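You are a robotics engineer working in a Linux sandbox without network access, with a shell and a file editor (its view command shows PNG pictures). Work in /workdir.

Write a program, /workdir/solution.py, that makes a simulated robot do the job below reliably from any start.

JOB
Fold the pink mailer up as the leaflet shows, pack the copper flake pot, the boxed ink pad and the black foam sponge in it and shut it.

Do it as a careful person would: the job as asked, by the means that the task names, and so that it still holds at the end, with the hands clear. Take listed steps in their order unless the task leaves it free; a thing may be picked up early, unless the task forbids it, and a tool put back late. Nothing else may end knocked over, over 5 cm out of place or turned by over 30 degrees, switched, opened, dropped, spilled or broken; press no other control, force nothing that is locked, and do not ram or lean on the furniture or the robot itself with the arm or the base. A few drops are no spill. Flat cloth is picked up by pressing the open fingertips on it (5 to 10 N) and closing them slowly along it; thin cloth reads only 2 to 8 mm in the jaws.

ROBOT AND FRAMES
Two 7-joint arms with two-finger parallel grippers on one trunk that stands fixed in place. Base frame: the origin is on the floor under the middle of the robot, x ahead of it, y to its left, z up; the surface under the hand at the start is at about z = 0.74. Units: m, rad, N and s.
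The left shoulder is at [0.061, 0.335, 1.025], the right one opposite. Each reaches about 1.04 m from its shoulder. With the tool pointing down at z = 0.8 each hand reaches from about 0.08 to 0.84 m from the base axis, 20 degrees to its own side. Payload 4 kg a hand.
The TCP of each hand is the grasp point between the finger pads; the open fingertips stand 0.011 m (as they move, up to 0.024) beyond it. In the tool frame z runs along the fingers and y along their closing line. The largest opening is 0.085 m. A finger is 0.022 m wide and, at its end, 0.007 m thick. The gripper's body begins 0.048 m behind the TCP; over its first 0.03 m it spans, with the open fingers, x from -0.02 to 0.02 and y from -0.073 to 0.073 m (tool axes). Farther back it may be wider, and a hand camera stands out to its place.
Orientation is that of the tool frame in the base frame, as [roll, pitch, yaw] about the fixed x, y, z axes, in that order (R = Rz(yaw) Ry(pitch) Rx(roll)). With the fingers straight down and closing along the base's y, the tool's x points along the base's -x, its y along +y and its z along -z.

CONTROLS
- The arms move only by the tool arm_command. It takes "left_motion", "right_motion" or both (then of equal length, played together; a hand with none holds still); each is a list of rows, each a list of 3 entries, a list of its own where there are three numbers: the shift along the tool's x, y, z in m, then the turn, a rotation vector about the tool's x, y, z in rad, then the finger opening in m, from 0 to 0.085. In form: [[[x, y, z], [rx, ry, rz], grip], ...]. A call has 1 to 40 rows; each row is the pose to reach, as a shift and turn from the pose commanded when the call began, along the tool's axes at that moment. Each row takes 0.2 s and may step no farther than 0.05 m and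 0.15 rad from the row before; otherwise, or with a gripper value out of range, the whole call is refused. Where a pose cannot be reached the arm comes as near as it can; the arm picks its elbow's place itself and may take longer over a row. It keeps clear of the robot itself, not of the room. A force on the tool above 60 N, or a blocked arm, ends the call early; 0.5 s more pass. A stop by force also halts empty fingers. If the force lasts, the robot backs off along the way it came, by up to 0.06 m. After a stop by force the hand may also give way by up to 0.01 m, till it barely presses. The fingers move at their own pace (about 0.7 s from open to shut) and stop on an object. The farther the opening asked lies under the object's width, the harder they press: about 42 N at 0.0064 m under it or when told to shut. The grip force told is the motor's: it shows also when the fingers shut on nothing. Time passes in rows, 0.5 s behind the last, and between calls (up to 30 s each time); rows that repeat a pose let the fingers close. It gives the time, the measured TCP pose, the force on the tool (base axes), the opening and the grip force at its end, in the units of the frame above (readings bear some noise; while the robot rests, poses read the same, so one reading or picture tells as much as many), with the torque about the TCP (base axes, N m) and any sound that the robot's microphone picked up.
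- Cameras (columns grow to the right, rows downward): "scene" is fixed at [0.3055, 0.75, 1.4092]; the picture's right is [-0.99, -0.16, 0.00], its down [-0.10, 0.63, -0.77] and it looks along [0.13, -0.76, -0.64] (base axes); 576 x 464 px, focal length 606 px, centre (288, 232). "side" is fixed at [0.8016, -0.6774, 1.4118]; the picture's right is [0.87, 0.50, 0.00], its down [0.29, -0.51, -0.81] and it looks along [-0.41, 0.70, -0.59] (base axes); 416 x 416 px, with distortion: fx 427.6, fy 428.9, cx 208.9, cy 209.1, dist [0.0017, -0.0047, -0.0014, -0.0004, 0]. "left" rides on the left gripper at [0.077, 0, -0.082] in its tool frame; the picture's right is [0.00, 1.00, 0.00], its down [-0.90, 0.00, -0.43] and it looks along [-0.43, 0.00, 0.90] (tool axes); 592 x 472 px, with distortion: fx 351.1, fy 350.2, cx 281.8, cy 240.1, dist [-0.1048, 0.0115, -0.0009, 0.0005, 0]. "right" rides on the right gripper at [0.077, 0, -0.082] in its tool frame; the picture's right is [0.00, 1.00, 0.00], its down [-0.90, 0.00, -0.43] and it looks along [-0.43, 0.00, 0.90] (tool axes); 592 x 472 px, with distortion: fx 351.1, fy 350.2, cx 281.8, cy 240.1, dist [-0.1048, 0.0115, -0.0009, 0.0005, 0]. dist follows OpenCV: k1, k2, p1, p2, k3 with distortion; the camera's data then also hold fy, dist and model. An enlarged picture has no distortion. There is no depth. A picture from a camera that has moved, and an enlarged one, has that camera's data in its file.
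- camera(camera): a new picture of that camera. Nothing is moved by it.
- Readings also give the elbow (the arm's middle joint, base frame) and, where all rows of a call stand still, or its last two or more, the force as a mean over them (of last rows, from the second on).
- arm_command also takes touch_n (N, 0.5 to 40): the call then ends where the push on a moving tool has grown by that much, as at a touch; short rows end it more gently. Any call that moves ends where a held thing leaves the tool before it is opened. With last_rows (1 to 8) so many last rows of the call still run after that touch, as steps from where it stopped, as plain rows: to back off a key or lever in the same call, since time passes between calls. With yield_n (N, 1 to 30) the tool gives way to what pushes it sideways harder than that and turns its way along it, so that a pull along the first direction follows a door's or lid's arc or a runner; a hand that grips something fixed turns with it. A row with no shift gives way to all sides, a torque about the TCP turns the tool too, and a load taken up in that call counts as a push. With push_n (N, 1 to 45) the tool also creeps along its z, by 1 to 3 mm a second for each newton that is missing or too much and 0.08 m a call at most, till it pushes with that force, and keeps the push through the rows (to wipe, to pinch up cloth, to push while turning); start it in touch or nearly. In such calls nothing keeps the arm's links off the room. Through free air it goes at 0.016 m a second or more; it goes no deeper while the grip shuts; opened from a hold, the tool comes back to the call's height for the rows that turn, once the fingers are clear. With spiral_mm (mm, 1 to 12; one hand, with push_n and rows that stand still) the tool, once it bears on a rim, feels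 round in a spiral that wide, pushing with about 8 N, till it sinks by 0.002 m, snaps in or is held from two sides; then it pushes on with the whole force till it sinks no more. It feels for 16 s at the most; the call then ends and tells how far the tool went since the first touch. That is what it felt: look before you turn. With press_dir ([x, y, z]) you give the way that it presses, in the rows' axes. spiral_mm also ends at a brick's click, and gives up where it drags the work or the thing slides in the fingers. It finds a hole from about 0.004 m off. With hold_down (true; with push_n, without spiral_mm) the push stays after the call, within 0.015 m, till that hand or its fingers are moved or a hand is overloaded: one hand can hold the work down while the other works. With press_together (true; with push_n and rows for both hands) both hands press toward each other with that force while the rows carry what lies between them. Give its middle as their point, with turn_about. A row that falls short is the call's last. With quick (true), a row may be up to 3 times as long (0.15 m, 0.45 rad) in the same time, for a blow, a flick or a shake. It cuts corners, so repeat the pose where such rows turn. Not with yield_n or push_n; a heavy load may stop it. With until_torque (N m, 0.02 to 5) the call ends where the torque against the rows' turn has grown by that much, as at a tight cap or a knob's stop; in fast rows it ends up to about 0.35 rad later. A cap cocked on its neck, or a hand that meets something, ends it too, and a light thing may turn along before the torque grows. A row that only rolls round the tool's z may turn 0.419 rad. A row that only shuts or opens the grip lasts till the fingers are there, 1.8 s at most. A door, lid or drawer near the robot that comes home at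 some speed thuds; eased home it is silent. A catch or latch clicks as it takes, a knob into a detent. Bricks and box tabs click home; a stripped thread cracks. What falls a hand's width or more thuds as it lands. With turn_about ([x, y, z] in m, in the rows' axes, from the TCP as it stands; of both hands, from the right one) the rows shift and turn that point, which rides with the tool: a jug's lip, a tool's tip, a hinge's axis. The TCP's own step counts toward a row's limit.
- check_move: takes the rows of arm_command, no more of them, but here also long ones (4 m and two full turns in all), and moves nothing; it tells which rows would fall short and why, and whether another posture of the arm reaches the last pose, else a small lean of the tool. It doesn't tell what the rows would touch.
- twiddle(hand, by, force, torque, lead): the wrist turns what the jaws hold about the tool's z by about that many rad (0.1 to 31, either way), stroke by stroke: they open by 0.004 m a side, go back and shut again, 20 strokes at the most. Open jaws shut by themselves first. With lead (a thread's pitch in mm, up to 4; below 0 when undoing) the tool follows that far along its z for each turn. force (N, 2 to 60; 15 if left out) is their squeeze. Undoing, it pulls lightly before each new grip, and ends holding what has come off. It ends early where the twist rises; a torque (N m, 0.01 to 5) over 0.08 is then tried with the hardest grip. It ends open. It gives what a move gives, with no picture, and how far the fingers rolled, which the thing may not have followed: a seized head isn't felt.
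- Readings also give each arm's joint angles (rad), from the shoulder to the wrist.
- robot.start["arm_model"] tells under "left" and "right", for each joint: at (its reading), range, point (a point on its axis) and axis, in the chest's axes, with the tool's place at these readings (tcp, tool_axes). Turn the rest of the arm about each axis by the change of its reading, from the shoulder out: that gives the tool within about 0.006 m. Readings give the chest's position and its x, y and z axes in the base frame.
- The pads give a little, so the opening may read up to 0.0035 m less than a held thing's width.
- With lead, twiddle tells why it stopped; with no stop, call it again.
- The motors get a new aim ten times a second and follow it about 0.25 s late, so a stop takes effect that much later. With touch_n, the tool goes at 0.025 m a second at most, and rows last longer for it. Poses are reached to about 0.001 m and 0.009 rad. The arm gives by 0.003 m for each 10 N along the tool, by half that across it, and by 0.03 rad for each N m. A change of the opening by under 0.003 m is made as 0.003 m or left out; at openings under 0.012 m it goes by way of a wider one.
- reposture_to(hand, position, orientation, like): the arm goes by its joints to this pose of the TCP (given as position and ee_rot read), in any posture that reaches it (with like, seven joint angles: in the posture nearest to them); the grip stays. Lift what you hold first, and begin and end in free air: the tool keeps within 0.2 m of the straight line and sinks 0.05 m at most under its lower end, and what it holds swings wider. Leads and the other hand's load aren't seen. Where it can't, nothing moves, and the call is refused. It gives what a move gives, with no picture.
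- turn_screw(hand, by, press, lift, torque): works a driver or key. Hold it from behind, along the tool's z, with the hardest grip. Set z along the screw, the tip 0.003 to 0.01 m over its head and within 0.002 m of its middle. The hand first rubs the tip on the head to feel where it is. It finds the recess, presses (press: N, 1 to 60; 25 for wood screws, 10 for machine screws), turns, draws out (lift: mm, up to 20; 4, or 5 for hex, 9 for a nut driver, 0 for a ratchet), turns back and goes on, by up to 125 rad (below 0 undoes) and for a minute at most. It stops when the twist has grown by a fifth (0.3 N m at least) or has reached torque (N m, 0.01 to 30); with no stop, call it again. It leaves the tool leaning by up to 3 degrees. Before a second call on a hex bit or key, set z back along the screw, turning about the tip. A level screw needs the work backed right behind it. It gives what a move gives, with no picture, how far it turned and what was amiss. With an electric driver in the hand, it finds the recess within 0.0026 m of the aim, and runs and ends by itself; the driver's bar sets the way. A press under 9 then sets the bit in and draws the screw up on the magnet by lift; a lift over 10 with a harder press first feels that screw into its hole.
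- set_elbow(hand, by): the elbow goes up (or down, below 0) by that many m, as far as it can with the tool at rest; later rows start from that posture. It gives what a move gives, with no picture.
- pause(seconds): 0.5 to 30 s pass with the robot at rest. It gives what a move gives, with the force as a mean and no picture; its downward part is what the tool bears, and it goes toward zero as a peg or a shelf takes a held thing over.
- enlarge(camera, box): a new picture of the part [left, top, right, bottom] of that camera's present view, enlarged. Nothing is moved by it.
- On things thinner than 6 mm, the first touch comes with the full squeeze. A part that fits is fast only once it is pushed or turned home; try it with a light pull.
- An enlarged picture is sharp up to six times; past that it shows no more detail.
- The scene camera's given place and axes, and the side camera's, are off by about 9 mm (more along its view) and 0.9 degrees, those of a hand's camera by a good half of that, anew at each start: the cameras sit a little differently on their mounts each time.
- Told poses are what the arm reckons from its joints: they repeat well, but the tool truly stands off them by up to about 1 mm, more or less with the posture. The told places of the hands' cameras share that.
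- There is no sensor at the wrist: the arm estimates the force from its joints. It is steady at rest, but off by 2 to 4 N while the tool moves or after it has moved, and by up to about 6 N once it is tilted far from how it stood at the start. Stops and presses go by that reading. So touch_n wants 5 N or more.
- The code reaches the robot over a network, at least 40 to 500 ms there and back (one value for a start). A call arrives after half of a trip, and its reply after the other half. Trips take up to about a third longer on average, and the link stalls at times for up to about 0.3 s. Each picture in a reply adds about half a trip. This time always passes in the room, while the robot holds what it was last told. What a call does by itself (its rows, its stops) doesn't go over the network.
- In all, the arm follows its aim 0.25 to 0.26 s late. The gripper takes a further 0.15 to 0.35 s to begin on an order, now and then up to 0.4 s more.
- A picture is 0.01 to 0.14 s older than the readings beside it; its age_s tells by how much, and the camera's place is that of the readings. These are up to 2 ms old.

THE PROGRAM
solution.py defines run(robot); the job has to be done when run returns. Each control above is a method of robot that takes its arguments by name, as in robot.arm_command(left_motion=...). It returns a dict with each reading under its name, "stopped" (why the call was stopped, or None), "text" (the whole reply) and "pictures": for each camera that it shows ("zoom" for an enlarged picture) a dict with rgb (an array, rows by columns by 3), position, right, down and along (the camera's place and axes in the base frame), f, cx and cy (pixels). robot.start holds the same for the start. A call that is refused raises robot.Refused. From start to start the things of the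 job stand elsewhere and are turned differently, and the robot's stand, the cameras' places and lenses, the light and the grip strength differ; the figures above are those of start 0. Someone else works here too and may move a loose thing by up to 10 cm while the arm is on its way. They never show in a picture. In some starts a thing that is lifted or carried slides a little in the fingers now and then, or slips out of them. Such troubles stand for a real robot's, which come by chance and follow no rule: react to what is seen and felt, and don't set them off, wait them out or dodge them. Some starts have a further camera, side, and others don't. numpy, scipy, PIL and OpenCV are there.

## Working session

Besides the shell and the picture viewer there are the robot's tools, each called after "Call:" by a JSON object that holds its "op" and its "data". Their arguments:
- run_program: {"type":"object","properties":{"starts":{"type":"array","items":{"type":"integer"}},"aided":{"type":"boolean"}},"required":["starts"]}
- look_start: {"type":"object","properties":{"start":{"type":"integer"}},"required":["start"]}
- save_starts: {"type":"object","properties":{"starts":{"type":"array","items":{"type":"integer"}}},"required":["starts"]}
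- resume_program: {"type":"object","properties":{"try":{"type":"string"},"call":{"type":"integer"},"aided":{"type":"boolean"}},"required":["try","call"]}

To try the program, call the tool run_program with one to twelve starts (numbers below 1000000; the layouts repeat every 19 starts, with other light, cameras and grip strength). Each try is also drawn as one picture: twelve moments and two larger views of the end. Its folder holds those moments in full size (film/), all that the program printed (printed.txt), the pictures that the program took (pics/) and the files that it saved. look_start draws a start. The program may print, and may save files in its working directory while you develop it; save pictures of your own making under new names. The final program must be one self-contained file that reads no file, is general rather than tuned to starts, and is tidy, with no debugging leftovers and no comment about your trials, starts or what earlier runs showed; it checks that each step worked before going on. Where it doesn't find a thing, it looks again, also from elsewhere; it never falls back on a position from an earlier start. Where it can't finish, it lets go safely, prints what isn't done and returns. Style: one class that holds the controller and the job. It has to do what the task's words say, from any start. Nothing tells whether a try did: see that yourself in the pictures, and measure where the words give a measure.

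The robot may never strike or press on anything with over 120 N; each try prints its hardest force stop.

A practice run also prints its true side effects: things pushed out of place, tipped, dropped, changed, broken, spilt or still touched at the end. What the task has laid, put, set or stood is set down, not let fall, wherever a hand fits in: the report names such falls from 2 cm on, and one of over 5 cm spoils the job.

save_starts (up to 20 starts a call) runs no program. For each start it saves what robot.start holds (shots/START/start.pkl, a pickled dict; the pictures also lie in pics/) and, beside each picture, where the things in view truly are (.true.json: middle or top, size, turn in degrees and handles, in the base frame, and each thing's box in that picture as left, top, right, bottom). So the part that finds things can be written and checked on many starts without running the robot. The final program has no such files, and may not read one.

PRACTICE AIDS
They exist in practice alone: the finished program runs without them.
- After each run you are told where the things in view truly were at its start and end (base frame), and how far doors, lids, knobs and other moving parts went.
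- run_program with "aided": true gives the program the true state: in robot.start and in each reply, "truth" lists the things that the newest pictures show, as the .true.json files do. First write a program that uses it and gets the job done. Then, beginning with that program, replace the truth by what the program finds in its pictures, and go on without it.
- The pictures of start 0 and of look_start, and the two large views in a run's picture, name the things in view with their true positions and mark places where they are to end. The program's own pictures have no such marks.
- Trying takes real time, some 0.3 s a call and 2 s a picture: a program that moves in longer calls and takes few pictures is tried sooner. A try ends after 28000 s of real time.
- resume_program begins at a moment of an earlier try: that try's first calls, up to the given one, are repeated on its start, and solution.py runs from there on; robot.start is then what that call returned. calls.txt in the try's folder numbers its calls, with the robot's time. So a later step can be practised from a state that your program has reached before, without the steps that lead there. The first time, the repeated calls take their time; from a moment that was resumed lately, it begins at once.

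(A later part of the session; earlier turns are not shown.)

Call:
{"op": "run_program", "data": {"starts": [7,10,14,12,15,3], "aided": true}}

```text
start 7: the program ran to its end; ended at 505 s after 252 calls; force stops 0; side effects: none; picture: runs/057_start7/film.png
truly, at the start (base frame, m): pink mailer middle [0.531, -0.001, 0.741], turned 111.0 degrees; copper flake pot middle [0.393, 0.274, 0.756], turned -165.0 degrees; pink mailer inside top [0.528, -0.002, 0.743], turned 111.0 degrees; boxed ink pad middle [0.404, -0.306, 0.751], turned -76.0 degrees; black foam sponge middle [0.489, -0.265, 0.749]; pink mailer right inner wall middle [0.463, 0.181, 0.741], turned to 0.0 degrees (shut 90.0, open 0.0); pink mailer right wall top middle [0.475, 0.149, 0.741], turned to 0.0 degrees (shut 90.0, open 0.0); pink mailer right outer wall middle [0.487, 0.116, 0.741], turned to -0.0 degrees (shut 90.0, open 0.0); pink mailer right front ear middle [0.572, 0.137, 0.741], turned to -0.0 degrees (shut 90.0, open 0.0); pink mailer right back ear middle [0.41, 0.076, 0.741], turned to 0.0 degrees (shut 90.0, open 0.0); pink mailer front wall middle [0.613, 0.03, 0.741], turned to 0.0 degrees (shut 90.0, open 0.0); pink mailer left lid wing middle [0.405, -0.161, 0.741], turned to 0.0 degrees (shut 90.0, open 0.0); pink mailer left back ear middle [0.491, -0.139, 0.741], turned to 0.0 degrees (shut 90.0, open 0.0); pink mailer left inner wall middle [0.6, -0.182, 0.741], turned to 0.0 degrees (shut 90.0, open 0.0); pink mailer left wall top middle [0.588, -0.15, 0.741], turned to 0.0 degrees (shut 90.0, open 0.0); pink mailer back wall middle [0.449, -0.032, 0.741], turned to -0.0 degrees (shut 90.0, open 0.0)
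truly, at the end (base frame, m): pink mailer middle [0.403, -0.026, 0.792], turned -78.0 degrees; copper flake pot middle [0.38, 0.417, 0.756], turned -165.0 degrees; pink mailer inside top [0.406, -0.025, 0.789], turned -78.0 degrees; boxed ink pad middle [0.38, -0.422, 0.751], turned -76.0 degrees; black foam sponge middle [0.5, -0.443, 0.749]; pink mailer right wall top middle [0.476, -0.147, 0.816], turned to 36.5 degrees (shut 90.0, open 0.0); pink mailer left inner wall middle [0.365, 0.164, 0.793], turned to 0.9 degrees (shut 90.0, open 0.0); pink mailer right front ear middle [0.435, -0.112, 0.843], turned to 87.3 degrees (shut 90.0, open 0.0); pink mailer right outer wall middle [0.448, -0.132, 0.803], turned to 50.1 degrees (shut 90.0, open 0.0); pink mailer right inner wall middle [0.483, -0.117, 0.823], turned to 71.2 degrees (shut 90.0, open 0.0); pink mailer left wall top middle [0.371, 0.131, 0.792], turned to 0.8 degrees (shut 90.0, open 0.0); pink mailer left front ear middle [0.398, 0.066, 0.843], turned to 87.5 degrees (shut 90.0, open 0.0); pink mailer left outer wall middle [0.378, 0.097, 0.792], turned to 0.3 degrees (shut 90.0, open 0.0); pink mailer right back ear middle [0.477, -0.104, 0.767], turned to 85.3 degrees (shut 90.0, open 0.0); pink mailer front wall middle [0.402, -0.026, 0.863], turned to 77.3 degrees (shut 90.0, open 0.0); pink mailer left back ear middle [0.439, 0.075, 0.767], turned to 87.2 degrees (shut 90.0, open 0.0)
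truly, parts that move: pink mailer right inner wall turns from 90 (shut) to 0 (open) degrees: 0 at the start, 0 to 123.5 on the way, 71.2 at the end; pink mailer right wall top turns from 90 (shut) to 0 (open) degrees: 0 at the start, 0 to 71 on the way, 36.5 at the end; pink mailer right outer wall turns from 90 (shut) to 0 (open) degrees: -0 at the start, -0 to 94.3 on the way, 50.1 at the end; pink mailer right front ear turns from 90 (shut) to 0 (open) degrees: -0 at the start, -35.4 to 172 on the way, 87.3 at the end; pink mailer right back ear turns from 90 (shut) to 0 (open) degrees: 0 at the start, -0.9 to 172 on the way, 85.3 at the end; pink mailer front wall turns from 90 (shut) to 0 (open) degrees: 0 at the start, 0 to 150.5 on the way, 77.3 at the end; pink mailer left lid wing turns from 90 (shut) to 0 (open) degrees: 0 at the start, -3.1 to 0.9 on the way, -1.3 at the end; pink mailer left back ear turns from 90 (shut) to 0 (open) degrees: 0 at the start, -1.3 to 172 on the way, 87.2 at the end
   survey #23 met 0.94 at[531 0] -160 err[-0.4 1.4] -0.5
1 clear room round the blank #23 t=48
   hover boxed [-0 2] ['[82 42]', '[-0 1]']
   hover coppe [-1 3] ['[-2 -1]']
   hover black [1 2] ['[0 2]']
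   locate #80 met 0.98 at[530 0] -159 err[-1.0 1.5] -0.4 
2 raise the front wall #81 t=123
   plan #90 1 0.035 -20
   preload #97 l[-125 34 2] e[-13 -1 4] F[-18 4 2] g0.0
   locate #101 met 0.81 at[531 0] -159 err[-1.0 0.0] -0.5 F=17/21
   pushed #104 l[-35 36 49] e[-2 0 2] F[-4 -2 1] g0.0
   locate #110 met 0.97 at[531 1] -159 err[-1.3 0.8] -0.4 F=63?
3 turn the blank square #111 t=175
   plan #112 -1 0.03 0
   locate #121 met 0.98 at[462 3] -0 err[-1.4 2.1] -0.3 
4 crease the front wall #122 t=208
   plan #123 -1 -0.035 0
   pushed #130 r[-11 -36 26] e[-4 -1 13] F[-12 -0 28] g0.0
   locate #136 met 0.97 at[463 2] -0 err[-0.8 1.0] -0.2 F=80? Lfe=-26 Rfe=-26
5 raise the back wall #137 t=238
   locate #161 met 0.95 at[489 0] -0 err[-1.2 1.1] -0.2 B=65? Rfe=-22/-20
6 fold the left front ear #162 t=289
   locate #173 met 0.92 at[491 0] -0 err[-1.3 1.2] -0.2 B=60? Lfe=92/88
7 fold the right front ear #174 t=318
   locate #185 met 0.92 at[489 1] -0 err[-0.3 1.5] -0.2 Rfe=91/88
8 fold the left back ear #186 t=346
   locate #198 met 0.96 at[489 1] -2 err[-1.0 0.9] 0.3 B=65? Lbe=92/88 Rfe=93/88
9 fold the right back ear #199 t=381
   locate #211 met 0.96 at[487 1] 2 err[-0.7 1.3] -0.3 Lfe=92/88 Lbe=92/88 Rfe=94/88 Rbe=93/88
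10 roll the right side wall #212 t=417
   seat #224 r[15 -90 14] e[0 -0 19] F[-7 -6 40] g12.4
   seat #231 r[17 -89 13] e[2 1 18] F[-4 -2 35] g10.0
   locate #237 met 0.16 at[409 -23] 14 err[6.3 3.3] 2.2 F=92/77 Lfe=92/88 Rfe=94/87 Rbe=93/85 Ro=-0/50 Rt=0/36 Ri=1/71
   locate #240 met 0.23 at[412 -18] 14 err[9.2 8.3] 1.6 F=97/77 Lfe=92/88 Lbe=92/87 Rfe=94/87 Rbe=93/85 Ro=-0/50 Rt=0/36 Ri=1/71
   locate #243 met 0.18 at[426 -112] 12 err[23.0 -85.8] 0.4 F=92/77 B=89? Lfe=92/88 Rfe=94/87 Rbe=93/85 Ro=90/50 Rt=89/36 Ri=91/71
  #246 abort F=77 Lfe=88 Rbe=85 Rfe=87 Ri=71 Ro=50 Rt=36 ('[-87 -26 52]', 12, 63)
  #248 abort F=77 Lfe=88 Rbe=85 Rfe=87 Ri=71 Ro=50 Rt=36 ('[-87 -26 52]', 12, 63)
Stopped: the mailer was not recognised. Not done: roll the right side wall; roll the left side wall; pack the copper flake pot; pack the black foam sponge; pack the boxed ink pad; fold the tuck flap and the right wing; fold the left wing; shut the lid

start 10: the program ran to its end; ended at 861 s after 381 calls; force stops 0; side effects: none; picture: runs/057_start10/film.png
truly, at the start (base frame, m): pink mailer middle [0.35, -0.038, 0.741], turned -82.0 degrees; copper flake pot middle [0.37, 0.272, 0.756], turned -156.0 degrees; pink mailer inside top [0.354, -0.037, 0.743], turned -82.0 degrees; boxed ink pad middle [0.333, -0.406, 0.751], turned -105.0 degrees; black foam sponge middle [0.418, -0.358, 0.749]; pink mailer left back ear middle [0.419, 0.088, 0.741], turned to 0.0 degrees (shut 90.0, open 0.0); pink mailer back wall middle [0.437, -0.025, 0.741], turned to -0.0 degrees (shut 90.0, open 0.0); pink mailer left lid wing middle [0.508, 0.091, 0.741], turned to 0.0 degrees (shut 90.0, open 0.0); pink mailer lid middle [0.523, -0.013, 0.741], turned to -0.0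 degrees (shut 90.0, open 0.0); pink mailer left outer wall middle [0.332, 0.086, 0.741], turned to -0.0 degrees (shut 90.0, open 0.0); pink mailer tuck flap middle [0.604, -0.001, 0.741], turned to -0.0 degrees (shut 90.0, open 0.0); pink mailer left wall top middle [0.327, 0.12, 0.741], turned to 0.0 degrees (shut 90.0, open 0.0); pink mailer left inner wall middle [0.322, 0.154, 0.741], turned to 0.0 degrees (shut 90.0, open 0.0); pink mailer right lid wing middle [0.538, -0.117, 0.741], turned to 0.0 degrees (shut 90.0, open 0.0); pink mailer right back ear middle [0.452, -0.139, 0.741], turned to 0.0 degrees (shut 90.0, open 0.0); pink mailer left front ear middle [0.248, 0.064, 0.741], turned to -0.0 degrees (shut 90.0, open 0.0)
truly, at the end (base frame, m): pink mailer middle [0.474, 0.04, 0.741], turned -102.0 degrees; copper flake pot middle [0.496, 0.067, 0.759], turned 161.0 degrees; pink mailer inside top [0.478, 0.039, 0.743], turned -102.0 degrees; boxed ink pad middle [0.449, 0.073, 0.754], turned -105.0 degrees; black foam sponge middle [0.483, 0.001, 0.752]; pink mailer left wall top middle [0.493, 0.128, 0.804], turned to 90.9 degrees (shut 90.0, open 0.0); pink mailer left front ear middle [0.462, 0.134, 0.772], turned to 89.5 degrees (shut 90.0, open 0.0); pink mailer left outer wall middle [0.494, 0.131, 0.773], turned to 89.6 degrees (shut 90.0, open 0.0); pink mailer left lid wing middle [0.491, 0.118, 0.781], turned to 95.0 degrees (shut 90.0, open 0.0); pink mailer left inner wall middle [0.492, 0.124, 0.773], turned to 88.4 degrees (shut 90.0, open 0.0); pink mailer left back ear middle [0.523, 0.121, 0.771], turned to 89.5 degrees (shut 90.0, open 0.0); pink mailer right lid wing middle [0.453, -0.058, 0.819], turned to -40.5 degrees (shut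 90.0, open 0.0); pink mailer right wall top middle [0.456, -0.049, 0.805], turned to 87.5 degrees (shut 90.0, open 0.0); pink mailer lid middle [0.475, 0.04, 0.804], turned to 89.1 degrees (shut 90.0, open 0.0); pink mailer tuck flap middle [0.422, 0.051, 0.776], turned to 90.6 degrees (shut 90.0, open 0.0); pink mailer front wall middle [0.419, 0.052, 0.773], turned to 89.2 degrees (shut 90.0, open 0.0)
truly, parts that move: pink mailer left back ear turns from 90 (shut) to 0 (open) degrees: 0 at the start, -1.4 to 172 on the way, 89.5 at the end; pink mailer back wall turns from 90 (shut) to 0 (open) degrees: -0 at the start, -0 to 136.3 on the way, 89.9 at the end; pink mailer left lid wing turns from 90 (shut) to 0 (open) degrees: 0 at the start, -2 to 172 on the way, 95 at the end; pink mailer lid turns from 90 (shut) to 0 (open) degrees: -0 at the start, -2 to 89.1 on the way, 89.1 at the end; pink mailer left outer wall turns from 90 (shut) to 0 (open) degrees: -0 at the start, -0 to 90.4 on the way, 89.6 at the end; pink mailer tuck flap turns from 90 (shut) to 0 (open) degrees: -0 at the start, -0 to 118 on the way, 90.6 at the end; pink mailer left wall top turns from 90 (shut) to 0 (open) degrees: 0 at the start, 0 to 98.3 on the way, 90.9 at the end; pink mailer left inner wall turns from 90 (shut) to 0 (open) degrees: 0 at the start, 0 to 109.5 on the way, 88.4 at the end
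 Lfe=94/88 Lbe=92/88 Rfe=93/88
9 fold the right back ear #188 t=387
   locate #200 met 0.85 at[474 10] -3 err[-0.1 -0.3] 0.3 Lfe=94/88 Lbe=94/88 Rfe=94/88 Rbe=2/9
  #204 again Lbe=88 Lfe=88 Rbe=9 Rfe=88 Rw=4 ('[0 0 1]', 0, 0)
   locate #216 met 0.90 at[488 1] 1 err[-0.4 0.1] 0.3 Lfe=95/88 Lbe=94/88 Rfe=94/88 Rbe=92/88
10 roll the right side wall #217 t=460
   seat #229 r[16 -90 13] e[1 0 18] F[-9 -8 36] g10.4
   >> 236 heard: click, click
   seat #236 r[16 -90 12] e[1 1 17] F[-6 -5 31] g9.7
   locate #242 met 0.95 at[496 -1] 1 err[0.1 -1.1] -0.4 F=91? B=88? Lfe=95/88 Rfe=94/90 Ro=90 Rt=89 Ri=91
11 roll the left side wall #243 t=533
   seat #255 l[17 90 14] e[2 -0 19] F[-6 4 39] g10.8
   >> 262 heard: click, click
   seat #262 l[16 89 12] e[1 -1 17] F[-5 3 33] g9.7
   locate #268 met 0.99 at[499 0] -0 err[0.4 0.5] -0.2 Lfe=95/90 Lo=89 Lt=89/91 Li=91/88
12 pack the copper flake pot #269 t=603
   hover coppe [-1 2] ['[8 2]']
   locate #285 met 0.99 at[500 0] -0 err[0.6 0.1] -0.2 
   contents 619.0 ('coppe', '[24 25 19]') ('boxed', '[-165 -407 11]') ('black', '[-57 -460 9]')
13 pack the black foam sponge #289 t=646
   hover black [1 2] ['[-2 2]']
   locate #305 met 0.99 at[500 0] -0 err[0.9 0.3] -0.2 Lfe=95/90
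   contents 1575.0 ('coppe', '[24 25 19]') ('boxed', '[-165 -407 11]') ('black', '[23 -31 12]')
14 pack the boxed ink pad #309 t=685
   hover boxed [-0 -1] ['[-0 1]']
   locate #325 met 0.99 at[500 0] -0 err[0.8 0.4] -0.2 
   contents 2991.0 ('coppe', '[24 25 19]') ('boxed', '[-18 14 14]') ('black', '[23 -31 12]')
15 fold the tuck flap and the right wing #329 t=725
   wing #342 r[57 -43 128] e[-0 -0 -0] F[1 -2 -0] g0.0
   locate #348 met 0.82 at[477 10] -11 err[-0.6 -0.2] 0.5 tuck=54/59 Lfe=95/90 Lw=-0/5 Rfe=94/90 Rw=98/7
16 fold the left wing #349 t=779
   wing #357 l[54 44 128] e[-0 1 0] F[1 2 -1] g8.4
   >> 359 stopped in row 4 (right hand): the held thing left the tool
   locate #364 met 0.94 at[477 11] -10 err[0.4 0.0] 0.0 tuck=53/59 Lfe=95/90 Lw=98/95 Rw=98/4
17 shut the lid #365 t=819
   >> 371 stopped in row 19 (left hand): the held thing left the tool
   lid75 #372 l[-30 29 83] e[-0 -1 2] F[-3 2 7] g44.0 r[-19 -97 63] e[0 1 8] F[-3 -2 18] g51.7
   home #373 l[-48 29 65] e[1 -1 1] F[2 -0 4] g61.2 r[-19 -97 63] e[1 2 8] F[-3 -3 18] g51.9
   >> 375 stopped in row 4 (right hand): the held thing left the tool
   locate #380 met 0.93 at[474 39] -12 err[0.1 -0.5] -0.1 lid=89 tuck=89? Lfe=95/90 Lbe=94/90 Rw=95/-40
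The mailer is folded, packed and shut.

start 14: the program ran to its end; ended at 674 s after 301 calls; force stops 0; side effects: none; picture: runs/057_start14/film.png
truly, at the start (base frame, m): pink mailer middle [0.566, 0.035, 0.741], turned -29.0 degrees; copper flake pot middle [0.468, 0.332, 0.756], turned -164.0 degrees; pink mailer inside top [0.568, 0.039, 0.743], turned -29.0 degrees; boxed ink pad middle [0.493, -0.274, 0.751], turned -66.0 degrees; black foam sponge middle [0.595, -0.34, 0.749]; pink mailer left back ear middle [0.508, 0.167, 0.741], turned to 0.0 degrees (shut 90.0, open 0.0); pink mailer left lid wing middle [0.56, 0.239, 0.741], turned to 0.0 degrees (shut 90.0, open 0.0); pink mailer left wall top middle [0.427, 0.114, 0.741], turned to 0.0 degrees (shut 90.0, open 0.0); pink mailer left outer wall middle [0.457, 0.097, 0.741], turned to -0.0 degrees (shut 90.0, open 0.0); pink mailer left inner wall middle [0.397, 0.131, 0.741], turned to 0.0 degrees (shut 90.0, open 0.0); pink mailer back wall middle [0.609, 0.112, 0.741], turned to -0.0 degrees (shut 90.0, open 0.0); pink mailer lid middle [0.652, 0.187, 0.741], turned to -0.0 degrees (shut 90.0, open 0.0); pink mailer right front ear middle [0.623, -0.097, 0.741], turned to -0.0 degrees (shut 90.0, open 0.0); pink mailer tuck flap middle [0.692, 0.259, 0.741], turned to -0.0 degrees (shut 90.0, open 0.0); pink mailer left front ear middle [0.423, 0.017, 0.741], turned to -0.0 degrees (shut 90.0, open 0.0); pink mailer front wall middle [0.523, -0.041, 0.741], turned to 0.0 degrees (shut 90.0, open 0.0)
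truly, at the end (base frame, m): pink mailer middle [0.425, -0.112, 0.742], turned -28.0 degrees; copper flake pot middle [0.459, 0.439, 0.756], turned -164.0 degrees; pink mailer inside top [0.427, -0.108, 0.743], turned -28.0 degrees; boxed ink pad middle [0.479, -0.44, 0.751], turned -65.0 degrees; black foam sponge middle [0.597, -0.443, 0.749]; pink mailer right front ear middle [0.487, -0.189, 0.777], turned to 86.7 degrees (shut 90.0, open 0.0); pink mailer right inner wall middle [0.529, -0.167, 0.807], turned to 66.3 degrees (shut 90.0, open 0.0); pink mailer front wall middle [0.395, -0.168, 0.772], turned to 76.7 degrees (shut 90.0, open 0.0); pink mailer right wall top middle [0.55, -0.178, 0.786], turned to 36.8 degrees (shut 90.0, open 0.0); pink mailer right outer wall middle [0.529, -0.167, 0.762], turned to 40.6 degrees (shut 90.0, open 0.0); pink mailer right lid wing middle [0.55, -0.085, 0.85], turned to 46.3 degrees (shut 90.0, open 0.0); pink mailer tuck flap middle [0.475, -0.017, 0.93], turned to 1.3 degrees (shut 90.0, open 0.0); pink mailer left front ear middle [0.326, -0.103, 0.777], turned to 87.4 degrees (shut 90.0, open 0.0); pink mailer right back ear middle [0.544, -0.11, 0.778], turned to 54.6 degrees (shut 90.0, open 0.0); pink mailer left lid wing middle [0.378, 0.024, 0.848], turned to 2.9 degrees (shut 90.0, open 0.0); pink mailer lid middle [0.471, -0.024, 0.848], turned to 28.9 degrees (shut 90.0, open 0.0)
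truly, parts that move: pink mailer left back ear turns from 90 (shut) to 0 (open) degrees: 0 at the start, -1.4 to 172 on the way, 68.9 at the end; pink mailer left lid wing turns from 90 (shut) to 0 (open) degrees: 0 at the start, -2.4 to 20 on the way, 2.9 at the end; pink mailer left wall top turns from 90 (shut) to 0 (open) degrees: 0 at the start, 0 to 3.7 on the way, 0.6 at the end; pink mailer left outer wall turns from 90 (shut) to 0 (open) degrees: -0 at the start, -0.1 to 7.5 on the way, -0 at the end; pink mailer left inner wall turns from 90 (shut) to 0 (open) degrees: 0 at the start, 0 to 3.2 on the way, 0.8 at the end; pink mailer back wall turns from 90 (shut) to 0 (open) degrees: -0 at the start, -0.2 to 136.3 on the way, 54.8 at the end; pink mailer lid turns from 90 (shut) to 0 (open) degrees: -0 at the start, -0.4 to 42.7 on the way, 28.9 at the end; pink mailer right front ear turns from 90 (shut) to 0 (open) degrees: -0 at the start, -35.5 to 172 on the way, 86.7 at the end
 0.9] 0.2 F=63/60
3 turn the blank square #103 t=194
   plan #104 1 0.03 0
   locate #112 met 0.98 at[459 -3] -1 err[0.5 1.3] 0.4 
4 crease the front wall #113 t=217
   plan #114 1 0.035 0
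   pushed #121 l[-11 36 27] e[-4 1 14] F[-17 3 31] g0.0
   locate #127 met 0.97 at[463 -2] -1 err[0.6 0.2] 0.2 F=81? Lfe=-29 Rfe=-28
5 raise the back wall #128 t=250
   locate #152 met 0.95 at[489 0] 0 err[-0.2 1.2] 0.3 B=64? Rfe=-24
6 fold the left front ear #153 t=306
   locate #164 met 0.96 at[490 1] 0 err[-0.4 0.8] 0.3 B=61? Lfe=92/88
7 fold the right front ear #165 t=338
   locate #176 met 0.97 at[489 0] -0 err[0.3 1.1] -0.2 Rfe=91/88
8 fold the left back ear #177 t=370
   locate #189 met 0.84 at[473 -13] 3 err[0.0 1.0] 0.3 B=66? Lfe=92/88 Lbe=50/54 Lw=-1/20 Rfe=94/88
  #193 again Lbe=54 Lfe=88 Lw=20 Rfe=88 Rw=2 ('[-0 -1 1]', 0, 0)
   locate #205 met 0.86 at[488 -0] -1 err[0.1 0.7] -0.4 Lfe=92/88 Lbe=92/89 Lw=-0/20 Rfe=95/88
9 fold the right back ear #206 t=443
   locate #218 met 0.87 at[474 13] -5 err[0.2 0.9] 0.5 Lfe=92/88 Lw=2/10 Rfe=96/88 Rbe=2/7 Rw=-2/3
  #222 again Lbe=88 Lfe=88 Lw=10 Rbe=7 Rw=3 ('[-0 -1 1]', -1, 0)
   locate #234 met 0.79 at[468 13] -6 err[0.3 1.0] 0.3 Lw=3/10 Rfe=97/88 Rbe=90/60 Rw=-1/26
10 roll the right side wall #235 t=516
   seat #247 r[15 -88 15] e[1 2 20] F[-5 -4 45] g14.7
   seat #254 r[17 -89 13] e[2 1 18] F[-4 -3 38] g9.6
   locate #260 met 0.84 at[499 -0] 1 err[0.9 0.7] 0.2 F=86? B=84? Lbe=93/88 Rfe=97/90 Ro=91 Rt=89/72 Ri=91/107 Rw=-1/50
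11 roll the left side wall #261 t=585
   seat #273 l[15 91 7] e[0 0 12] F[-5 2 25] g8.3
   seat #280 l[15 90 7] e[-0 -0 12] F[-7 3 26] g8.3
   locate #286 met 0.23 at[414 -131] 54 err[-11.0 -19.0] -7.7 F=93/77 B=85/55 lid=-0/29 Rfe=97/87 Rbe=90/55 Ro=91/41 Rt=89/37 Ri=91/66 Rw=-1/46
   locate #289 met 0.30 at[418 -127] 56 err[-6.9 -14.5] -6.1 F=91/77 B=89/55 lid=-0/29 Lbe=93/69 Rfe=97/87 Rbe=90/55 Ro=91/41 Ri=91/66 Rw=-1/46
   locate #292 met 0.34 at[421 -114] 61 err[-3.6 -1.7] -1.3 F=86/77 B=90/55 lid=0/29 Lbe=93/69 Rfe=97/87 Rbe=90/55 Ro=91/41 Ri=91/66 Rw=-2/46
  #295 abort B=55 F=77 Lbe=69 Lfe=87 Lw=3 Rbe=55 Rfe=87 Ri=66 Ro=41 Rw=46 lid=29 ('[-65 -112 2]', 62, 0)
  #297 abort B=55 F=77 Lbe=69 Lfe=87 Lw=3 Rbe=55 Rfe=87 Ri=66 Ro=41 Rt=37 Rw=46 lid=29 ('[-65 -112 2]', 62, 0)
Stopped: the mailer was not recognised. Not done: roll the left side wall; pack the copper flake pot; pack the black foam sponge; pack the boxed ink pad; fold the tuck flap and the right wing; fold the left wing; shut the lid

start 12: the program ran to its end; ended at 949 s after 389 calls; force stops 0; side effects: none; picture: runs/057_start12/film.png
truly, at the start (base frame, m): pink mailer middle [0.442, -0.047, 0.741], turned -58.0 degrees; copper flake pot middle [0.426, 0.244, 0.756], turned 143.0 degrees; pink mailer inside top [0.445, -0.045, 0.743], turned -58.0 degrees; boxed ink pad middle [0.389, -0.325, 0.751], turned -62.0 degrees; black foam sponge middle [0.474, -0.374, 0.749]; pink mailer left back ear middle [0.455, 0.097, 0.741], turned to 0.0 degrees (shut 90.0, open 0.0); pink mailer back wall middle [0.517, -0.001, 0.741], turned to -0.0 degrees (shut 90.0, open 0.0); pink mailer left outer wall middle [0.376, 0.06, 0.741], turned to -0.0 degrees (shut 90.0,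 open 0.0); pink mailer left wall top middle [0.358, 0.089, 0.741], turned to 0.0 degrees (shut 90.0, open 0.0); pink mailer left lid wing middle [0.536, 0.134, 0.741], turned to 0.0 degrees (shut 90.0, open 0.0); pink mailer lid middle [0.59, 0.045, 0.741], turned to -0.0 degrees (shut 90.0, open 0.0); pink mailer left inner wall middle [0.34, 0.119, 0.741], turned to 0.0 degrees (shut 90.0, open 0.0); pink mailer left front ear middle [0.308, 0.006, 0.741], turned to -0.0 degrees (shut 90.0, open 0.0); pink mailer front wall middle [0.367, -0.093, 0.741], turned to 0.0 degrees (shut 90.0, open 0.0); pink mailer right back ear middle [0.576, -0.099, 0.741], turned to 0.0 degrees (shut 90.0, open 0.0); pink mailer tuck flap middle [0.661, 0.088, 0.741], turned to -0.0 degrees (shut 90.0, open 0.0)
truly, at the end (base frame, m): pink mailer middle [0.494, 0.002, 0.741], turned -89.0 degrees; copper flake pot middle [0.517, 0.026, 0.759], turned 91.0 degrees; pink mailer inside top [0.498, 0.002, 0.743], turned -89.0 degrees; boxed ink pad middle [0.473, 0.015, 0.754], turned 1.0 degrees; black foam sponge middle [0.517, -0.032, 0.752]; pink mailer left wall top middle [0.493, 0.092, 0.804], turned to 91.9 degrees (shut 90.0, open 0.0); pink mailer right wall top middle [0.495, -0.089, 0.804], turned to 91.8 degrees (shut 90.0, open 0.0); pink mailer left front ear middle [0.461, 0.091, 0.772], turned to 89.5 degrees (shut 90.0, open 0.0); pink mailer left outer wall middle [0.493, 0.095, 0.773], turned to 89.6 degrees (shut 90.0, open 0.0); pink mailer right front ear middle [0.463, -0.089, 0.772], turned to 89.5 degrees (shut 90.0, open 0.0); pink mailer right outer wall middle [0.495, -0.092, 0.773], turned to 89.6 degrees (shut 90.0, open 0.0); pink mailer left inner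 wall middle [0.493, 0.088, 0.773], turned to 87.5 degrees (shut 90.0, open 0.0); pink mailer left lid wing middle [0.493, 0.081, 0.78], turned to 96.1 degrees (shut 90.0, open 0.0); pink mailer right inner wall middle [0.495, -0.085, 0.773], turned to 87.5 degrees (shut 90.0, open 0.0); pink mailer right lid wing middle [0.495, -0.078, 0.78], turned to 96.4 degrees (shut 90.0, open 0.0); pink mailer left back ear middle [0.524, 0.092, 0.771], turned to 89.5 degrees (shut 90.0, open 0.0)
truly, parts that move: pink mailer left back ear turns from 90 (shut) to 0 (open) degrees: 0 at the start, -1.4 to 172 on the way, 89.5 at the end; pink mailer back wall turns from 90 (shut) to 0 (open) degrees: -0 at the start, -0 to 136.1 on the way, 91.2 at the end; pink mailer left outer wall turns from 90 (shut) to 0 (open) degrees: -0 at the start, -0.1 to 90.4 on the way, 89.6 at the end; pink mailer left wall top turns from 90 (shut) to 0 (open) degrees: 0 at the start, 0 to 98.3 on the way, 91.9 at the end; pink mailer left lid wing turns from 90 (shut) to 0 (open) degrees: 0 at the start, -2.1 to 172 on the way, 96.1 at the end; pink mailer lid turns from 90 (shut) to 0 (open) degrees: -0 at the start, -2.6 to 90.1 on the way, 90.1 at the end; pink mailer left inner wall turns from 90 (shut) to 0 (open) degrees: 0 at the start, 0 to 109.7 on the way, 87.5 at the end; pink mailer left front ear turns from 90 (shut) to 0 (open) degrees: -0 at the start, -35.5 to 172 on the way, 89.5 at the end
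-3 err[-0.0 -0.3] 0.4 Lfe=95/89 Rfe=93/89 Rbe=2/9 Rw=-1/4
  #211 again Lfe=89 Rbe=9 Rfe=89 Rw=4 ('[-0 0 1]', 0, 0)
   locate #223 met 0.89 at[490 0] 2 err[-0.1 0.4] -0.4 Lfe=96/89 Lbe=94/89 Rfe=95/89 Rbe=93/89
10 roll the right side wall #224 t=519
   seat #236 r[15 -91 15] e[1 -0 20] F[-9 -8 36] g11.0
   >> 243 heard: click, click
   >> 243 stopped in row 16 (right hand): the held thing left the tool
   >> 244 stopped in row 10 (right hand): the held thing left the tool
   seat #245 r[17 -88 12] e[2 2 18] F[-8 -4 37] g9.5
   locate #251 met 0.94 at[496 -1] 1 err[0.0 0.3] -0.4 F=91? B=87? Lfe=96/89 Rfe=95/90 Ro=90 Rt=89/92 Ri=91/87
11 roll the left side wall #252 t=601
   seat #264 l[16 90 15] e[1 -0 20] F[-7 6 41] g10.6
   >> 271 heard: click, click
   seat #271 l[15 90 12] e[0 -1 17] F[-8 6 36] g9.5
   locate #277 met 0.97 at[500 -0] -1 err[2.0 -0.2] -0.3 Lo=90 Lt=89/92 Li=91/87 Rfe=95/90
12 pack the copper flake pot #278 t=675
   hover coppe [0 3] ['[5 5]']
   locate #294 met 0.99 at[500 -1] -1 err[1.8 -0.5] -0.2 Lfe=96/90
   contents 665.0 ('coppe', '[25 24 19]') ('boxed', '[-130 -424 11]') ('black', '[-11 -460 9]')
13 pack the black foam sponge #298 t=718
   hover black [1 1] ['[-2 0]']
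   locate #314 met 0.99 at[500 -0] -1 err[2.2 -0.4] -0.2 Lfe=96/90
   contents 1624.0 ('coppe', '[24 24 19]') ('boxed', '[-131 -424 11]') ('black', '[23 -32 12]')
14 pack the boxed ink pad #318 t=764
   hover boxed [-0 0] ['[0 1]']
   locate #334 met 0.98 at[500 -0] -1 err[1.8 -0.4] -0.2 Lt=88/92
   contents 3132.0 ('coppe', '[25 24 19]') ('boxed', '[-16 14 14]') ('black', '[24 -32 12]')
15 fold the tuck flap and the right wing #338 t=806
   wing #351 r[58 -44 128] e[0 -1 0] F[-1 -6 -1] g8.4
   locate #357 met 0.97 at[494 -0] 0 err[0.3 -0.2] 0.1 tuck=55/59 Lt=88/92 Rfe=95/90 Rw=100/96
16 fold the left wing #358 t=860
   wing #366 l[53 43 128] e[-0 1 1] F[-4 5 3] g8.4
   >> 368 stopped in row 4 (right hand): the held thing left the tool
   locate #373 met 0.97 at[494 1] 0 err[-0.1 -0.0] 0.4 tuck=55/59 Lbe=94/90 Lt=88/92 Lw=97
17 shut the lid #374 t=903
   lid75 #380 l[-30 30 84] e[-0 -0 2] F[-3 2 5] g44.1 r[-19 -98 64] e[1 1 10] F[-3 -2 16] g52.4
   home #381 l[-49 30 65] e[0 -0 1] F[1 0 4] g61.2 r[-19 -98 64] e[1 1 10] F[-3 -2 16] g52.4
   >> 383 stopped in row 4 (right hand): the held thing left the tool
   locate #388 met 1.00 at[494 2] 1 err[-0.2 -0.4] -0.3 lid=90? tuck=89? Lfe=96/90 Lbe=94/90 Lt=87/92 Rfe=95/90 Rt=88/92 Rw=95
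The mailer is folded, packed and shut.

start 15: the program ran to its end; ended at 1025 s after 475 calls; force stops 1, the hardest at 60 N; side effects: none; picture: runs/057_start15/film.png
truly, at the start (base frame, m): pink mailer middle [0.426, 0.098, 0.741], turned -123.0 degrees; copper flake pot middle [0.367, 0.374, 0.756], turned -133.0 degrees; pink mailer inside top [0.429, 0.096, 0.743], turned -123.0 degrees; boxed ink pad middle [0.336, -0.259, 0.751], turned -161.0 degrees; black foam sponge middle [0.513, -0.256, 0.749]; pink mailer left front ear middle [0.415, 0.242, 0.741], turned to -0.0 degrees (shut 90.0, open 0.0); pink mailer left wall top middle [0.513, 0.233, 0.741], turned to 0.0 degrees (shut 90.0, open 0.0); pink mailer left inner wall middle [0.531, 0.261, 0.741], turned to 0.0 degrees (shut 90.0, open 0.0); pink mailer left outer wall middle [0.494, 0.203, 0.741], turned to -0.0 degrees (shut 90.0, open 0.0); pink mailer right back ear middle [0.436, -0.045, 0.741], turned to 0.0 degrees (shut 90.0, open 0.0); pink mailer right lid wing middle [0.516, -0.085, 0.741], turned to 0.0 degrees (shut 90.0, open 0.0); pink mailer left back ear middle [0.561, 0.148, 0.741], turned to 0.0 degrees (shut 90.0, open 0.0); pink mailer front wall middle [0.352, 0.146, 0.741], turned to 0.0 degrees (shut 90.0, open 0.0); pink mailer right inner wall middle [0.321, -0.065, 0.741], turned to 0.0 degrees (shut 90.0, open 0.0); pink mailer right wall top middle [0.339, -0.036, 0.741], turned to 0.0 degrees (shut 90.0, open 0.0); pink mailer right outer wall middle [0.358, -0.007, 0.741], turned to -0.0 degrees (shut 90.0, open 0.0)
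truly, at the end (base frame, m): pink mailer middle [0.499, 0.003, 0.741], turned -91.0 degrees; pink mailer left lid wing middle [0.498, 0.083, 0.82], turned to 95.3 degrees (shut 90.0, open 0.0); pink mailer left wall top middle [0.501, 0.093, 0.804], turned to 92.0 degrees (shut 90.0, open 0.0); pink mailer right lid wing middle [0.495, -0.077, 0.82], turned to 95.1 degrees (shut 90.0, open 0.0); pink mailer right wall top middle [0.498, -0.087, 0.805], turned to 78.6 degrees (shut 90.0, open 0.0); pink mailer left outer wall middle [0.501, 0.097, 0.773], turned to 89.6 degrees (shut 90.0, open 0.0); pink mailer right outer wall middle [0.498, -0.09, 0.773], turned to 89.7 degrees (shut 90.0, open 0.0); pink mailer left inner wall middle [0.501, 0.09, 0.773], turned to 87.3 degrees (shut 90.0, open 0.0); pink mailer right inner wall middle [0.498, -0.083, 0.775], turned to 100.7 degrees (shut 90.0, open 0.0); pink mailer tuck flap middle [0.44, 0.004, 0.865], turned to 48.5 degrees (shut 90.0, open 0.0); pink mailer lid middle [0.511, 0.003, 0.838], turned to 51.6 degrees (shut 90.0, open 0.0); pink mailer front wall middle [0.443, 0.004, 0.773], turned to 90.5 degrees (shut 90.0, open 0.0)
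truly, parts that move: pink mailer left front ear turns from 90 (shut) to 0 (open) degrees: -0 at the start, -9.9 to 172 on the way, 89.5 at the end; pink mailer left wall top turns from 90 (shut) to 0 (open) degrees: 0 at the start, 0 to 98.6 on the way, 92 at the end; pink mailer left inner wall turns from 90 (shut) to 0 (open) degrees: 0 at the start, 0 to 109.5 on the way, 87.3 at the end; pink mailer left outer wall turns from 90 (shut) to 0 (open) degrees: -0 at the start, -0 to 90.4 on the way, 89.6 at the end; pink mailer right back ear turns from 90 (shut) to 0 (open) degrees: 0 at the start, -0.5 to 172 on the way, 89.5 at the end; pink mailer right lid wing turns from 90 (shut) to 0 (open) degrees: 0 at the start, -1.7 to 172 on the way, 95.1 at the end; pink mailer left back ear turns from 90 (shut) to 0 (open) degrees: 0 at the start, -1.4 to 172 on the way, 89.5 at the end; pink mailer front wall turns from 90 (shut) to 0 (open) degrees: 0 at the start, 0 to 139.1 on the way, 90.5 at the end
e #377 met 0.97 at[494 1] -0 err[0.3 0.2] -0.2 lid=0 tuck=54/58 Lt=88/92 Rt=88/78 Ri=91/101 Rw=100/95
16 fold the left wing #378 t=807
   wing #385 l[53 44 129] e[-0 1 1] F[-1 3 3] g8.3
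   >> 387 stopped in row 4 (right hand): the held thing left the tool
   locate #392 met 0.97 at[494 2] 0 err[0.7 0.1] 0.4 tuck=53/57 Lt=88/92 Lw=100/96 Rt=88/78 Ri=91/101 Rw=100/95
17 shut the lid #393 t=845
   lid75 #399 l[-31 30 82] e[-1 0 1] F[-2 0 3] g43.2 r[-17 -98 64] e[2 1 8] F[2 -2 16] g50.3
   home #400 l[-48 30 68] e[2 0 4] F[2 2 10] g61.2 r[-18 -98 64] e[2 1 8] F[2 -2 16] g50.3
   >> 402 stopped in row 4 (right hand): the held thing left the tool
   locate #407 met 0.99 at[497 3] -0 err[0.1 0.3] -0.5 lid=47 tuck=48/47 Lfe=96/90 Lt=88/92 Rt=88/79 Ri=91/101
  #411 again F=90 Lbe=90 Lfe=90 Li=87 Lo=90 Lt=92 Lw=95 Rbe=90 Rfe=90 Ri=101 Ro=90 Rt=79 Rw=95 lid=46 tuck=47 ('[-0 -0 1]', 0, 0)
   lid75 #418 l[-29 30 82] e[0 -0 0] F[-1 -0 1] g43.2 r[-18 -97 64] e[2 1 9] F[-0 -1 17] g51.7
   home #419 l[-46 30 67] e[3 0 4] F[1 1 8] g61.5 r[-18 -97 64] e[2 1 9] F[-0 -1 17] g51.2
   >> 421 stopped in row 4 (right hand): the held thing left the tool
   locate #426 met 0.99 at[497 3] -1 err[-1.1 0.3] -0.6 F=95/90 lid=51 Lt=88/92 Rt=88/79 Ri=91/101
  #430 again F=90 Li=87 Lo=90 Lt=92 Lw=95 Ri=101 Ro=90 Rt=79 Rw=95 lid=50 tuck=49 ('[1 -0 1]', 1, 0)
   lid75 #436 l[-31 29 83] e[-1 -1 1] F[-3 0 2] g43.5 r[-19 -98 64] e[1 1 8] F[1 -1 16] g51.2
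   home #437 l[-47 29 68] e[2 -1 4] F[0 1 8] g60.9 r[-19 -98 64] e[1 1 8] F[1 -1 16] g51.2
   >> 439 stopped in row 4 (right hand): the held thing left the tool
   locate #444 met 0.99 at[498 4] -1 err[-1.5 0.5] 0.2 F=95/90 Lt=88/92 Rt=88/79 Ri=91/101
  #448 again F=90 Li=87 Lo=90 Lt=92 Lw=95 Ri=101 Ro=90 Rt=79 Rw=95 lid=51 tuck=48 ('[1 -1 1]', 0, 0)
   lid75 #454 l[-31 30 82] e[-1 -0 1] F[-1 1 2] g43.5 r[-19 -98 64] e[1 1 8] F[0 -1 15] g50.8
   home #455 l[-48 30 68] e[1 -0 4] F[-1 1 8] g61.5 r[-19 -98 64] e[1 1 8] F[0 -1 15] g50.8
   >> 457 stopped in row 4 (right hand): the held thing left the tool
   locate #462 met 1.00 at[498 4] -1 err[-0.7 0.8] -0.1 F=95/90 Lt=88/92 Rt=88/79 Ri=91/101
  #466 again F=90 Li=87 Lo=90 Lt=92 Lw=95 Ri=101 Ro=90 Rt=79 Rw=95 lid=52 tuck=48 ('[1 -1 1]', 0, 0)
  #469 abort F=90 Li=87 Lo=90 Lt=92 Lw=95 Ri=101 Ro=90 Rt=79 Rw=95 lid=52 tuck=48 ('[1 -1 1]', 0, 0)
  #471 abort F=90 Li=87 Lo=90 Lt=92 Lw=95 Ri=101 Ro=90 Rt=79 Rw=95 lid=52 tuck=48 ('[1 -1 1]', 0, 0)
Stopped: could not shut the lid. Not done: shut the lid

start 3: the program ran to its end; ended at 993 s after 446 calls; force stops 0; side effects: none; picture: runs/057_start3/film.png
truly, at the start (base frame, m): pink mailer middle [0.559, 0.118, 0.741], turned -58.0 degrees; copper flake pot middle [0.495, 0.442, 0.756], turned -146.0 degrees; pink mailer inside top [0.562, 0.12, 0.743], turned -58.0 degrees; boxed ink pad middle [0.51, -0.199, 0.751], turned 105.0 degrees; black foam sponge middle [0.592, -0.24, 0.749]; pink mailer left inner wall middle [0.457, 0.283, 0.741], turned to 0.0 degrees (shut 90.0, open 0.0); pink mailer left back ear middle [0.572, 0.261, 0.741], turned to 0.0 degrees (shut 90.0, open 0.0); pink mailer left wall top middle [0.475, 0.254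, 0.741], turned to 0.0 degrees (shut 90.0, open 0.0); pink mailer left outer wall middle [0.493, 0.224, 0.741], turned to -0.0 degrees (shut 90.0, open 0.0); pink mailer left lid wing middle [0.652, 0.299, 0.741], turned to 0.0 degrees (shut 90.0, open 0.0); pink mailer left front ear middle [0.425, 0.17, 0.741], turned to -0.0 degrees (shut 90.0, open 0.0); pink mailer back wall middle [0.634, 0.164, 0.741], turned to -0.0 degrees (shut 90.0, open 0.0); pink mailer right front ear middle [0.545, -0.025, 0.741], turned to -0.0 degrees (shut 90.0, open 0.0); pink mailer lid middle [0.707, 0.21, 0.741], turned to -0.0 degrees (shut 90.0, open 0.0); pink mailer right inner wall middle [0.661, -0.047, 0.741], turned to 0.0 degrees (shut 90.0, open 0.0); pink mailer right wall top middle [0.643, -0.018, 0.741], turned to 0.0 degrees (shut 90.0, open 0.0)
truly, at the end (base frame, m): pink mailer middle [0.493, 0.04, 0.741], turned -58.0 degrees; boxed ink pad middle [0.449, 0.041, 0.754], turned -148.0 degrees; black foam sponge middle [0.513, -0.003, 0.752]; pink mailer left wall top middle [0.446, 0.117, 0.805], turned to 78.6 degrees (shut 90.0, open 0.0); pink mailer left lid wing middle [0.449, 0.106, 0.818], turned to 95.9 degrees (shut 90.0, open 0.0); pink mailer left outer wall middle [0.444, 0.119, 0.773], turned to 89.7 degrees (shut 90.0, open 0.0); pink mailer left inner wall middle [0.448, 0.113, 0.775], turned to 100.6 degrees (shut 90.0, open 0.0); pink mailer lid middle [0.502, 0.046, 0.837], turned to 53.1 degrees (shut 90.0, open 0.0); pink mailer tuck flap middle [0.441, 0.008, 0.863], turned to 46.8 degrees (shut 90.0, open 0.0); pink mailer right lid wing middle [0.559, -0.043, 0.838], turned to -4.3 degrees (shut 90.0, open 0.0); pink mailer right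 inner wall middle [0.556, -0.061, 0.794], turned to 81.2 degrees (shut 90.0, open 0.0); pink mailer back wall middle [0.541, 0.07, 0.773], turned to 91.2 degrees (shut 90.0, open 0.0); pink mailer right outer wall middle [0.557, -0.062, 0.759], turned to 33.2 degrees (shut 90.0, open 0.0); pink mailer front wall middle [0.446, 0.01, 0.773], turned to 91.0 degrees (shut 90.0, open 0.0)
truly, parts that move: pink mailer left inner wall turns from 90 (shut) to 0 (open) degrees: 0 at the start, 0 to 121.9 on the way, 100.6 at the end; pink mailer left back ear turns from 90 (shut) to 0 (open) degrees: 0 at the start, -1.4 to 106.8 on the way, 89.5 at the end; pink mailer left wall top turns from 90 (shut) to 0 (open) degrees: 0 at the start, 0 to 80.1 on the way, 78.6 at the end; pink mailer left outer wall turns from 90 (shut) to 0 (open) degrees: -0 at the start, -0 to 93.3 on the way, 89.7 at the end; pink mailer left lid wing turns from 90 (shut) to 0 (open) degrees: 0 at the start, -4 to 172 on the way, 95.9 at the end; pink mailer left front ear turns from 90 (shut) to 0 (open) degrees: -0 at the start, -35.4 to 172 on the way, 89.5 at the end; pink mailer back wall turns from 90 (shut) to 0 (open) degrees: -0 at the start, -0.5 to 136.3 on the way, 91.2 at the end; pink mailer right front ear turns from 90 (shut) to 0 (open) degrees: -0 at the start, -35.4 to 172 on the way, 88.1 at the end
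hing left the tool
   locate #365 met 0.79 at[487 3] -1 err[1.0 -1.8] -0.6 tuck=54/58 Lfe=97/90 Lt=88/79 Li=91/100 Lw=100/96 Ro=92? Rt=89/40 Ri=91/72 Rw=98/11
17 shut the lid #366 t=814
   >> 372 stopped in row 21 (left hand): the held thing left the tool
   lid75 #373 l[-21 29 95] e[8 -1 13] F[2 5 23] g46.5 r[-17 -99 60] e[3 0 6] F[1 -6 10] g51.6
   home #374 l[-39 32 75] e[10 2 11] F[7 4 25] g81.3 r[-21 -98 59] e[-1 1 6] F[-1 -7 11] g50.7
   >> 375 stopped in row 6 (left hand): the held thing left the tool
   locate #381 met 0.85 at[473 20] 17 err[-2.1 -1.8] -0.3 lid=37/34 tuck=59 Lt=88/79 Li=91/100 Rfe=93/88 Rt=89/42 Ri=91/75 Rw=96/-25
  #385 again Lbe=90 Lfe=90 Li=100 Lo=90 Lt=79 Lw=96 Rfe=88 Ri=75 Ro=40 Rt=42 Rw=-25 lid=34 tuck=58 ('[3 1 1]', 0, 0)
   lid75 #392 l[-29 30 81] e[0 0 -0] F[0 -1 4] g43.2 r[-15 -99 60] e[4 0 6] F[3 -2 10] g52.8
   home #393 l[-46 30 70] e[3 0 6] F[3 5 15] g62.4 r[-16 -99 60] e[3 -1 7] F[2 -2 11] g51.9
   locate #399 met 0.81 at[494 38] 35 err[0.5 -0.6] 0.1 B=92/90 lid=46/48 tuck=48/45 Lfe=97/90 Lt=88/79 Li=91/101 Rfe=93/87 Rt=89/41 Ri=91/80 Rw=96/-17
  #403 again B=90 F=88 Lfe=90 Li=101 Lo=90 Lt=79 Lw=96 Rfe=87 Ri=80 Ro=38 Rt=41 Rw=-17 lid=48 tuck=45 ('[-0 1 1]', 0, 0)
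   lid75 #407 l[-30 30 81] e[-0 -0 -0] F[1 -0 4] g42.9 r[-19 -100 64] e[1 -1 1] F[-1 -2 5] g51.6
   home #408 l[-47 30 68] e[2 -0 4] F[-1 4 11] g62.1 r[-19 -98 64] e[1 1 1] F[-2 -1 4] g51.9
   >> 410 stopped in row 3 (right hand): the held thing left the tool
   locate #416 met 0.80 at[495 39] 34 err[0.8 -1.0] -0.1 lid=51/53 Lt=88/79 Li=91/101 Rfe=93/88 Ro=89/33 Rt=89/41 Ri=91/84 Rw=96/-5
  #420 again B=91 F=90 Li=101 Lo=90 Lt=79 Lw=96 Rfe=88 Ri=84 Ro=33 Rt=41 Rw=-5 lid=53 tuck=47 ('[-0 1 1]', 0, 0)
   lid75 #424 l[-30 30 81] e[0 -0 -0] F[0 2 0] g42.9 r[-19 -100 65] e[1 -0 3] F[-1 -3 7] g51.3
   home #425 l[-47 30 67] e[2 0 3] F[2 2 12] g61.5 r[-19 -99 65] e[1 -0 3] F[-1 -3 7] g51.3
   >> 427 stopped in row 3 (right hand): the held thing left the tool
   locate #433 met 0.81 at[494 39] 32 err[0.7 -1.0] 0.1 Lt=88/79 Li=91/101 Rfe=93/88 Ro=90/33 Rt=89/44 Ri=91/81 Rw=96/-4
  #437 again B=91 F=91 Li=101 Lo=90 Lt=79 Lw=96 Rfe=88 Ri=81 Ro=33 Rt=44 Rw=-4 lid=53 tuck=47 ('[-0 1 1]', 0, 0)
  #440 abort B=91 F=91 Li=101 Lo=90 Lt=79 Lw=96 Rfe=88 Ri=81 Ro=33 Rt=44 Rw=-4 lid=53 tuck=47 ('[-0 1 1]', 0, 0)
  #442 abort B=91 F=91 Li=101 Lo=90 Lt=79 Lw=96 Rfe=88 Ri=81 Ro=33 Rt=44 Rw=-4 lid=53 tuck=47 ('[-0 1 1]', 0, 0)
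Stopped: could not shut the lid. Not done: shut the lid
```

```bash
ls /workdir/runs | tail -6
```

```text
057_start10
057_start12
057_start14
057_start15
057_start3
057_start7
```

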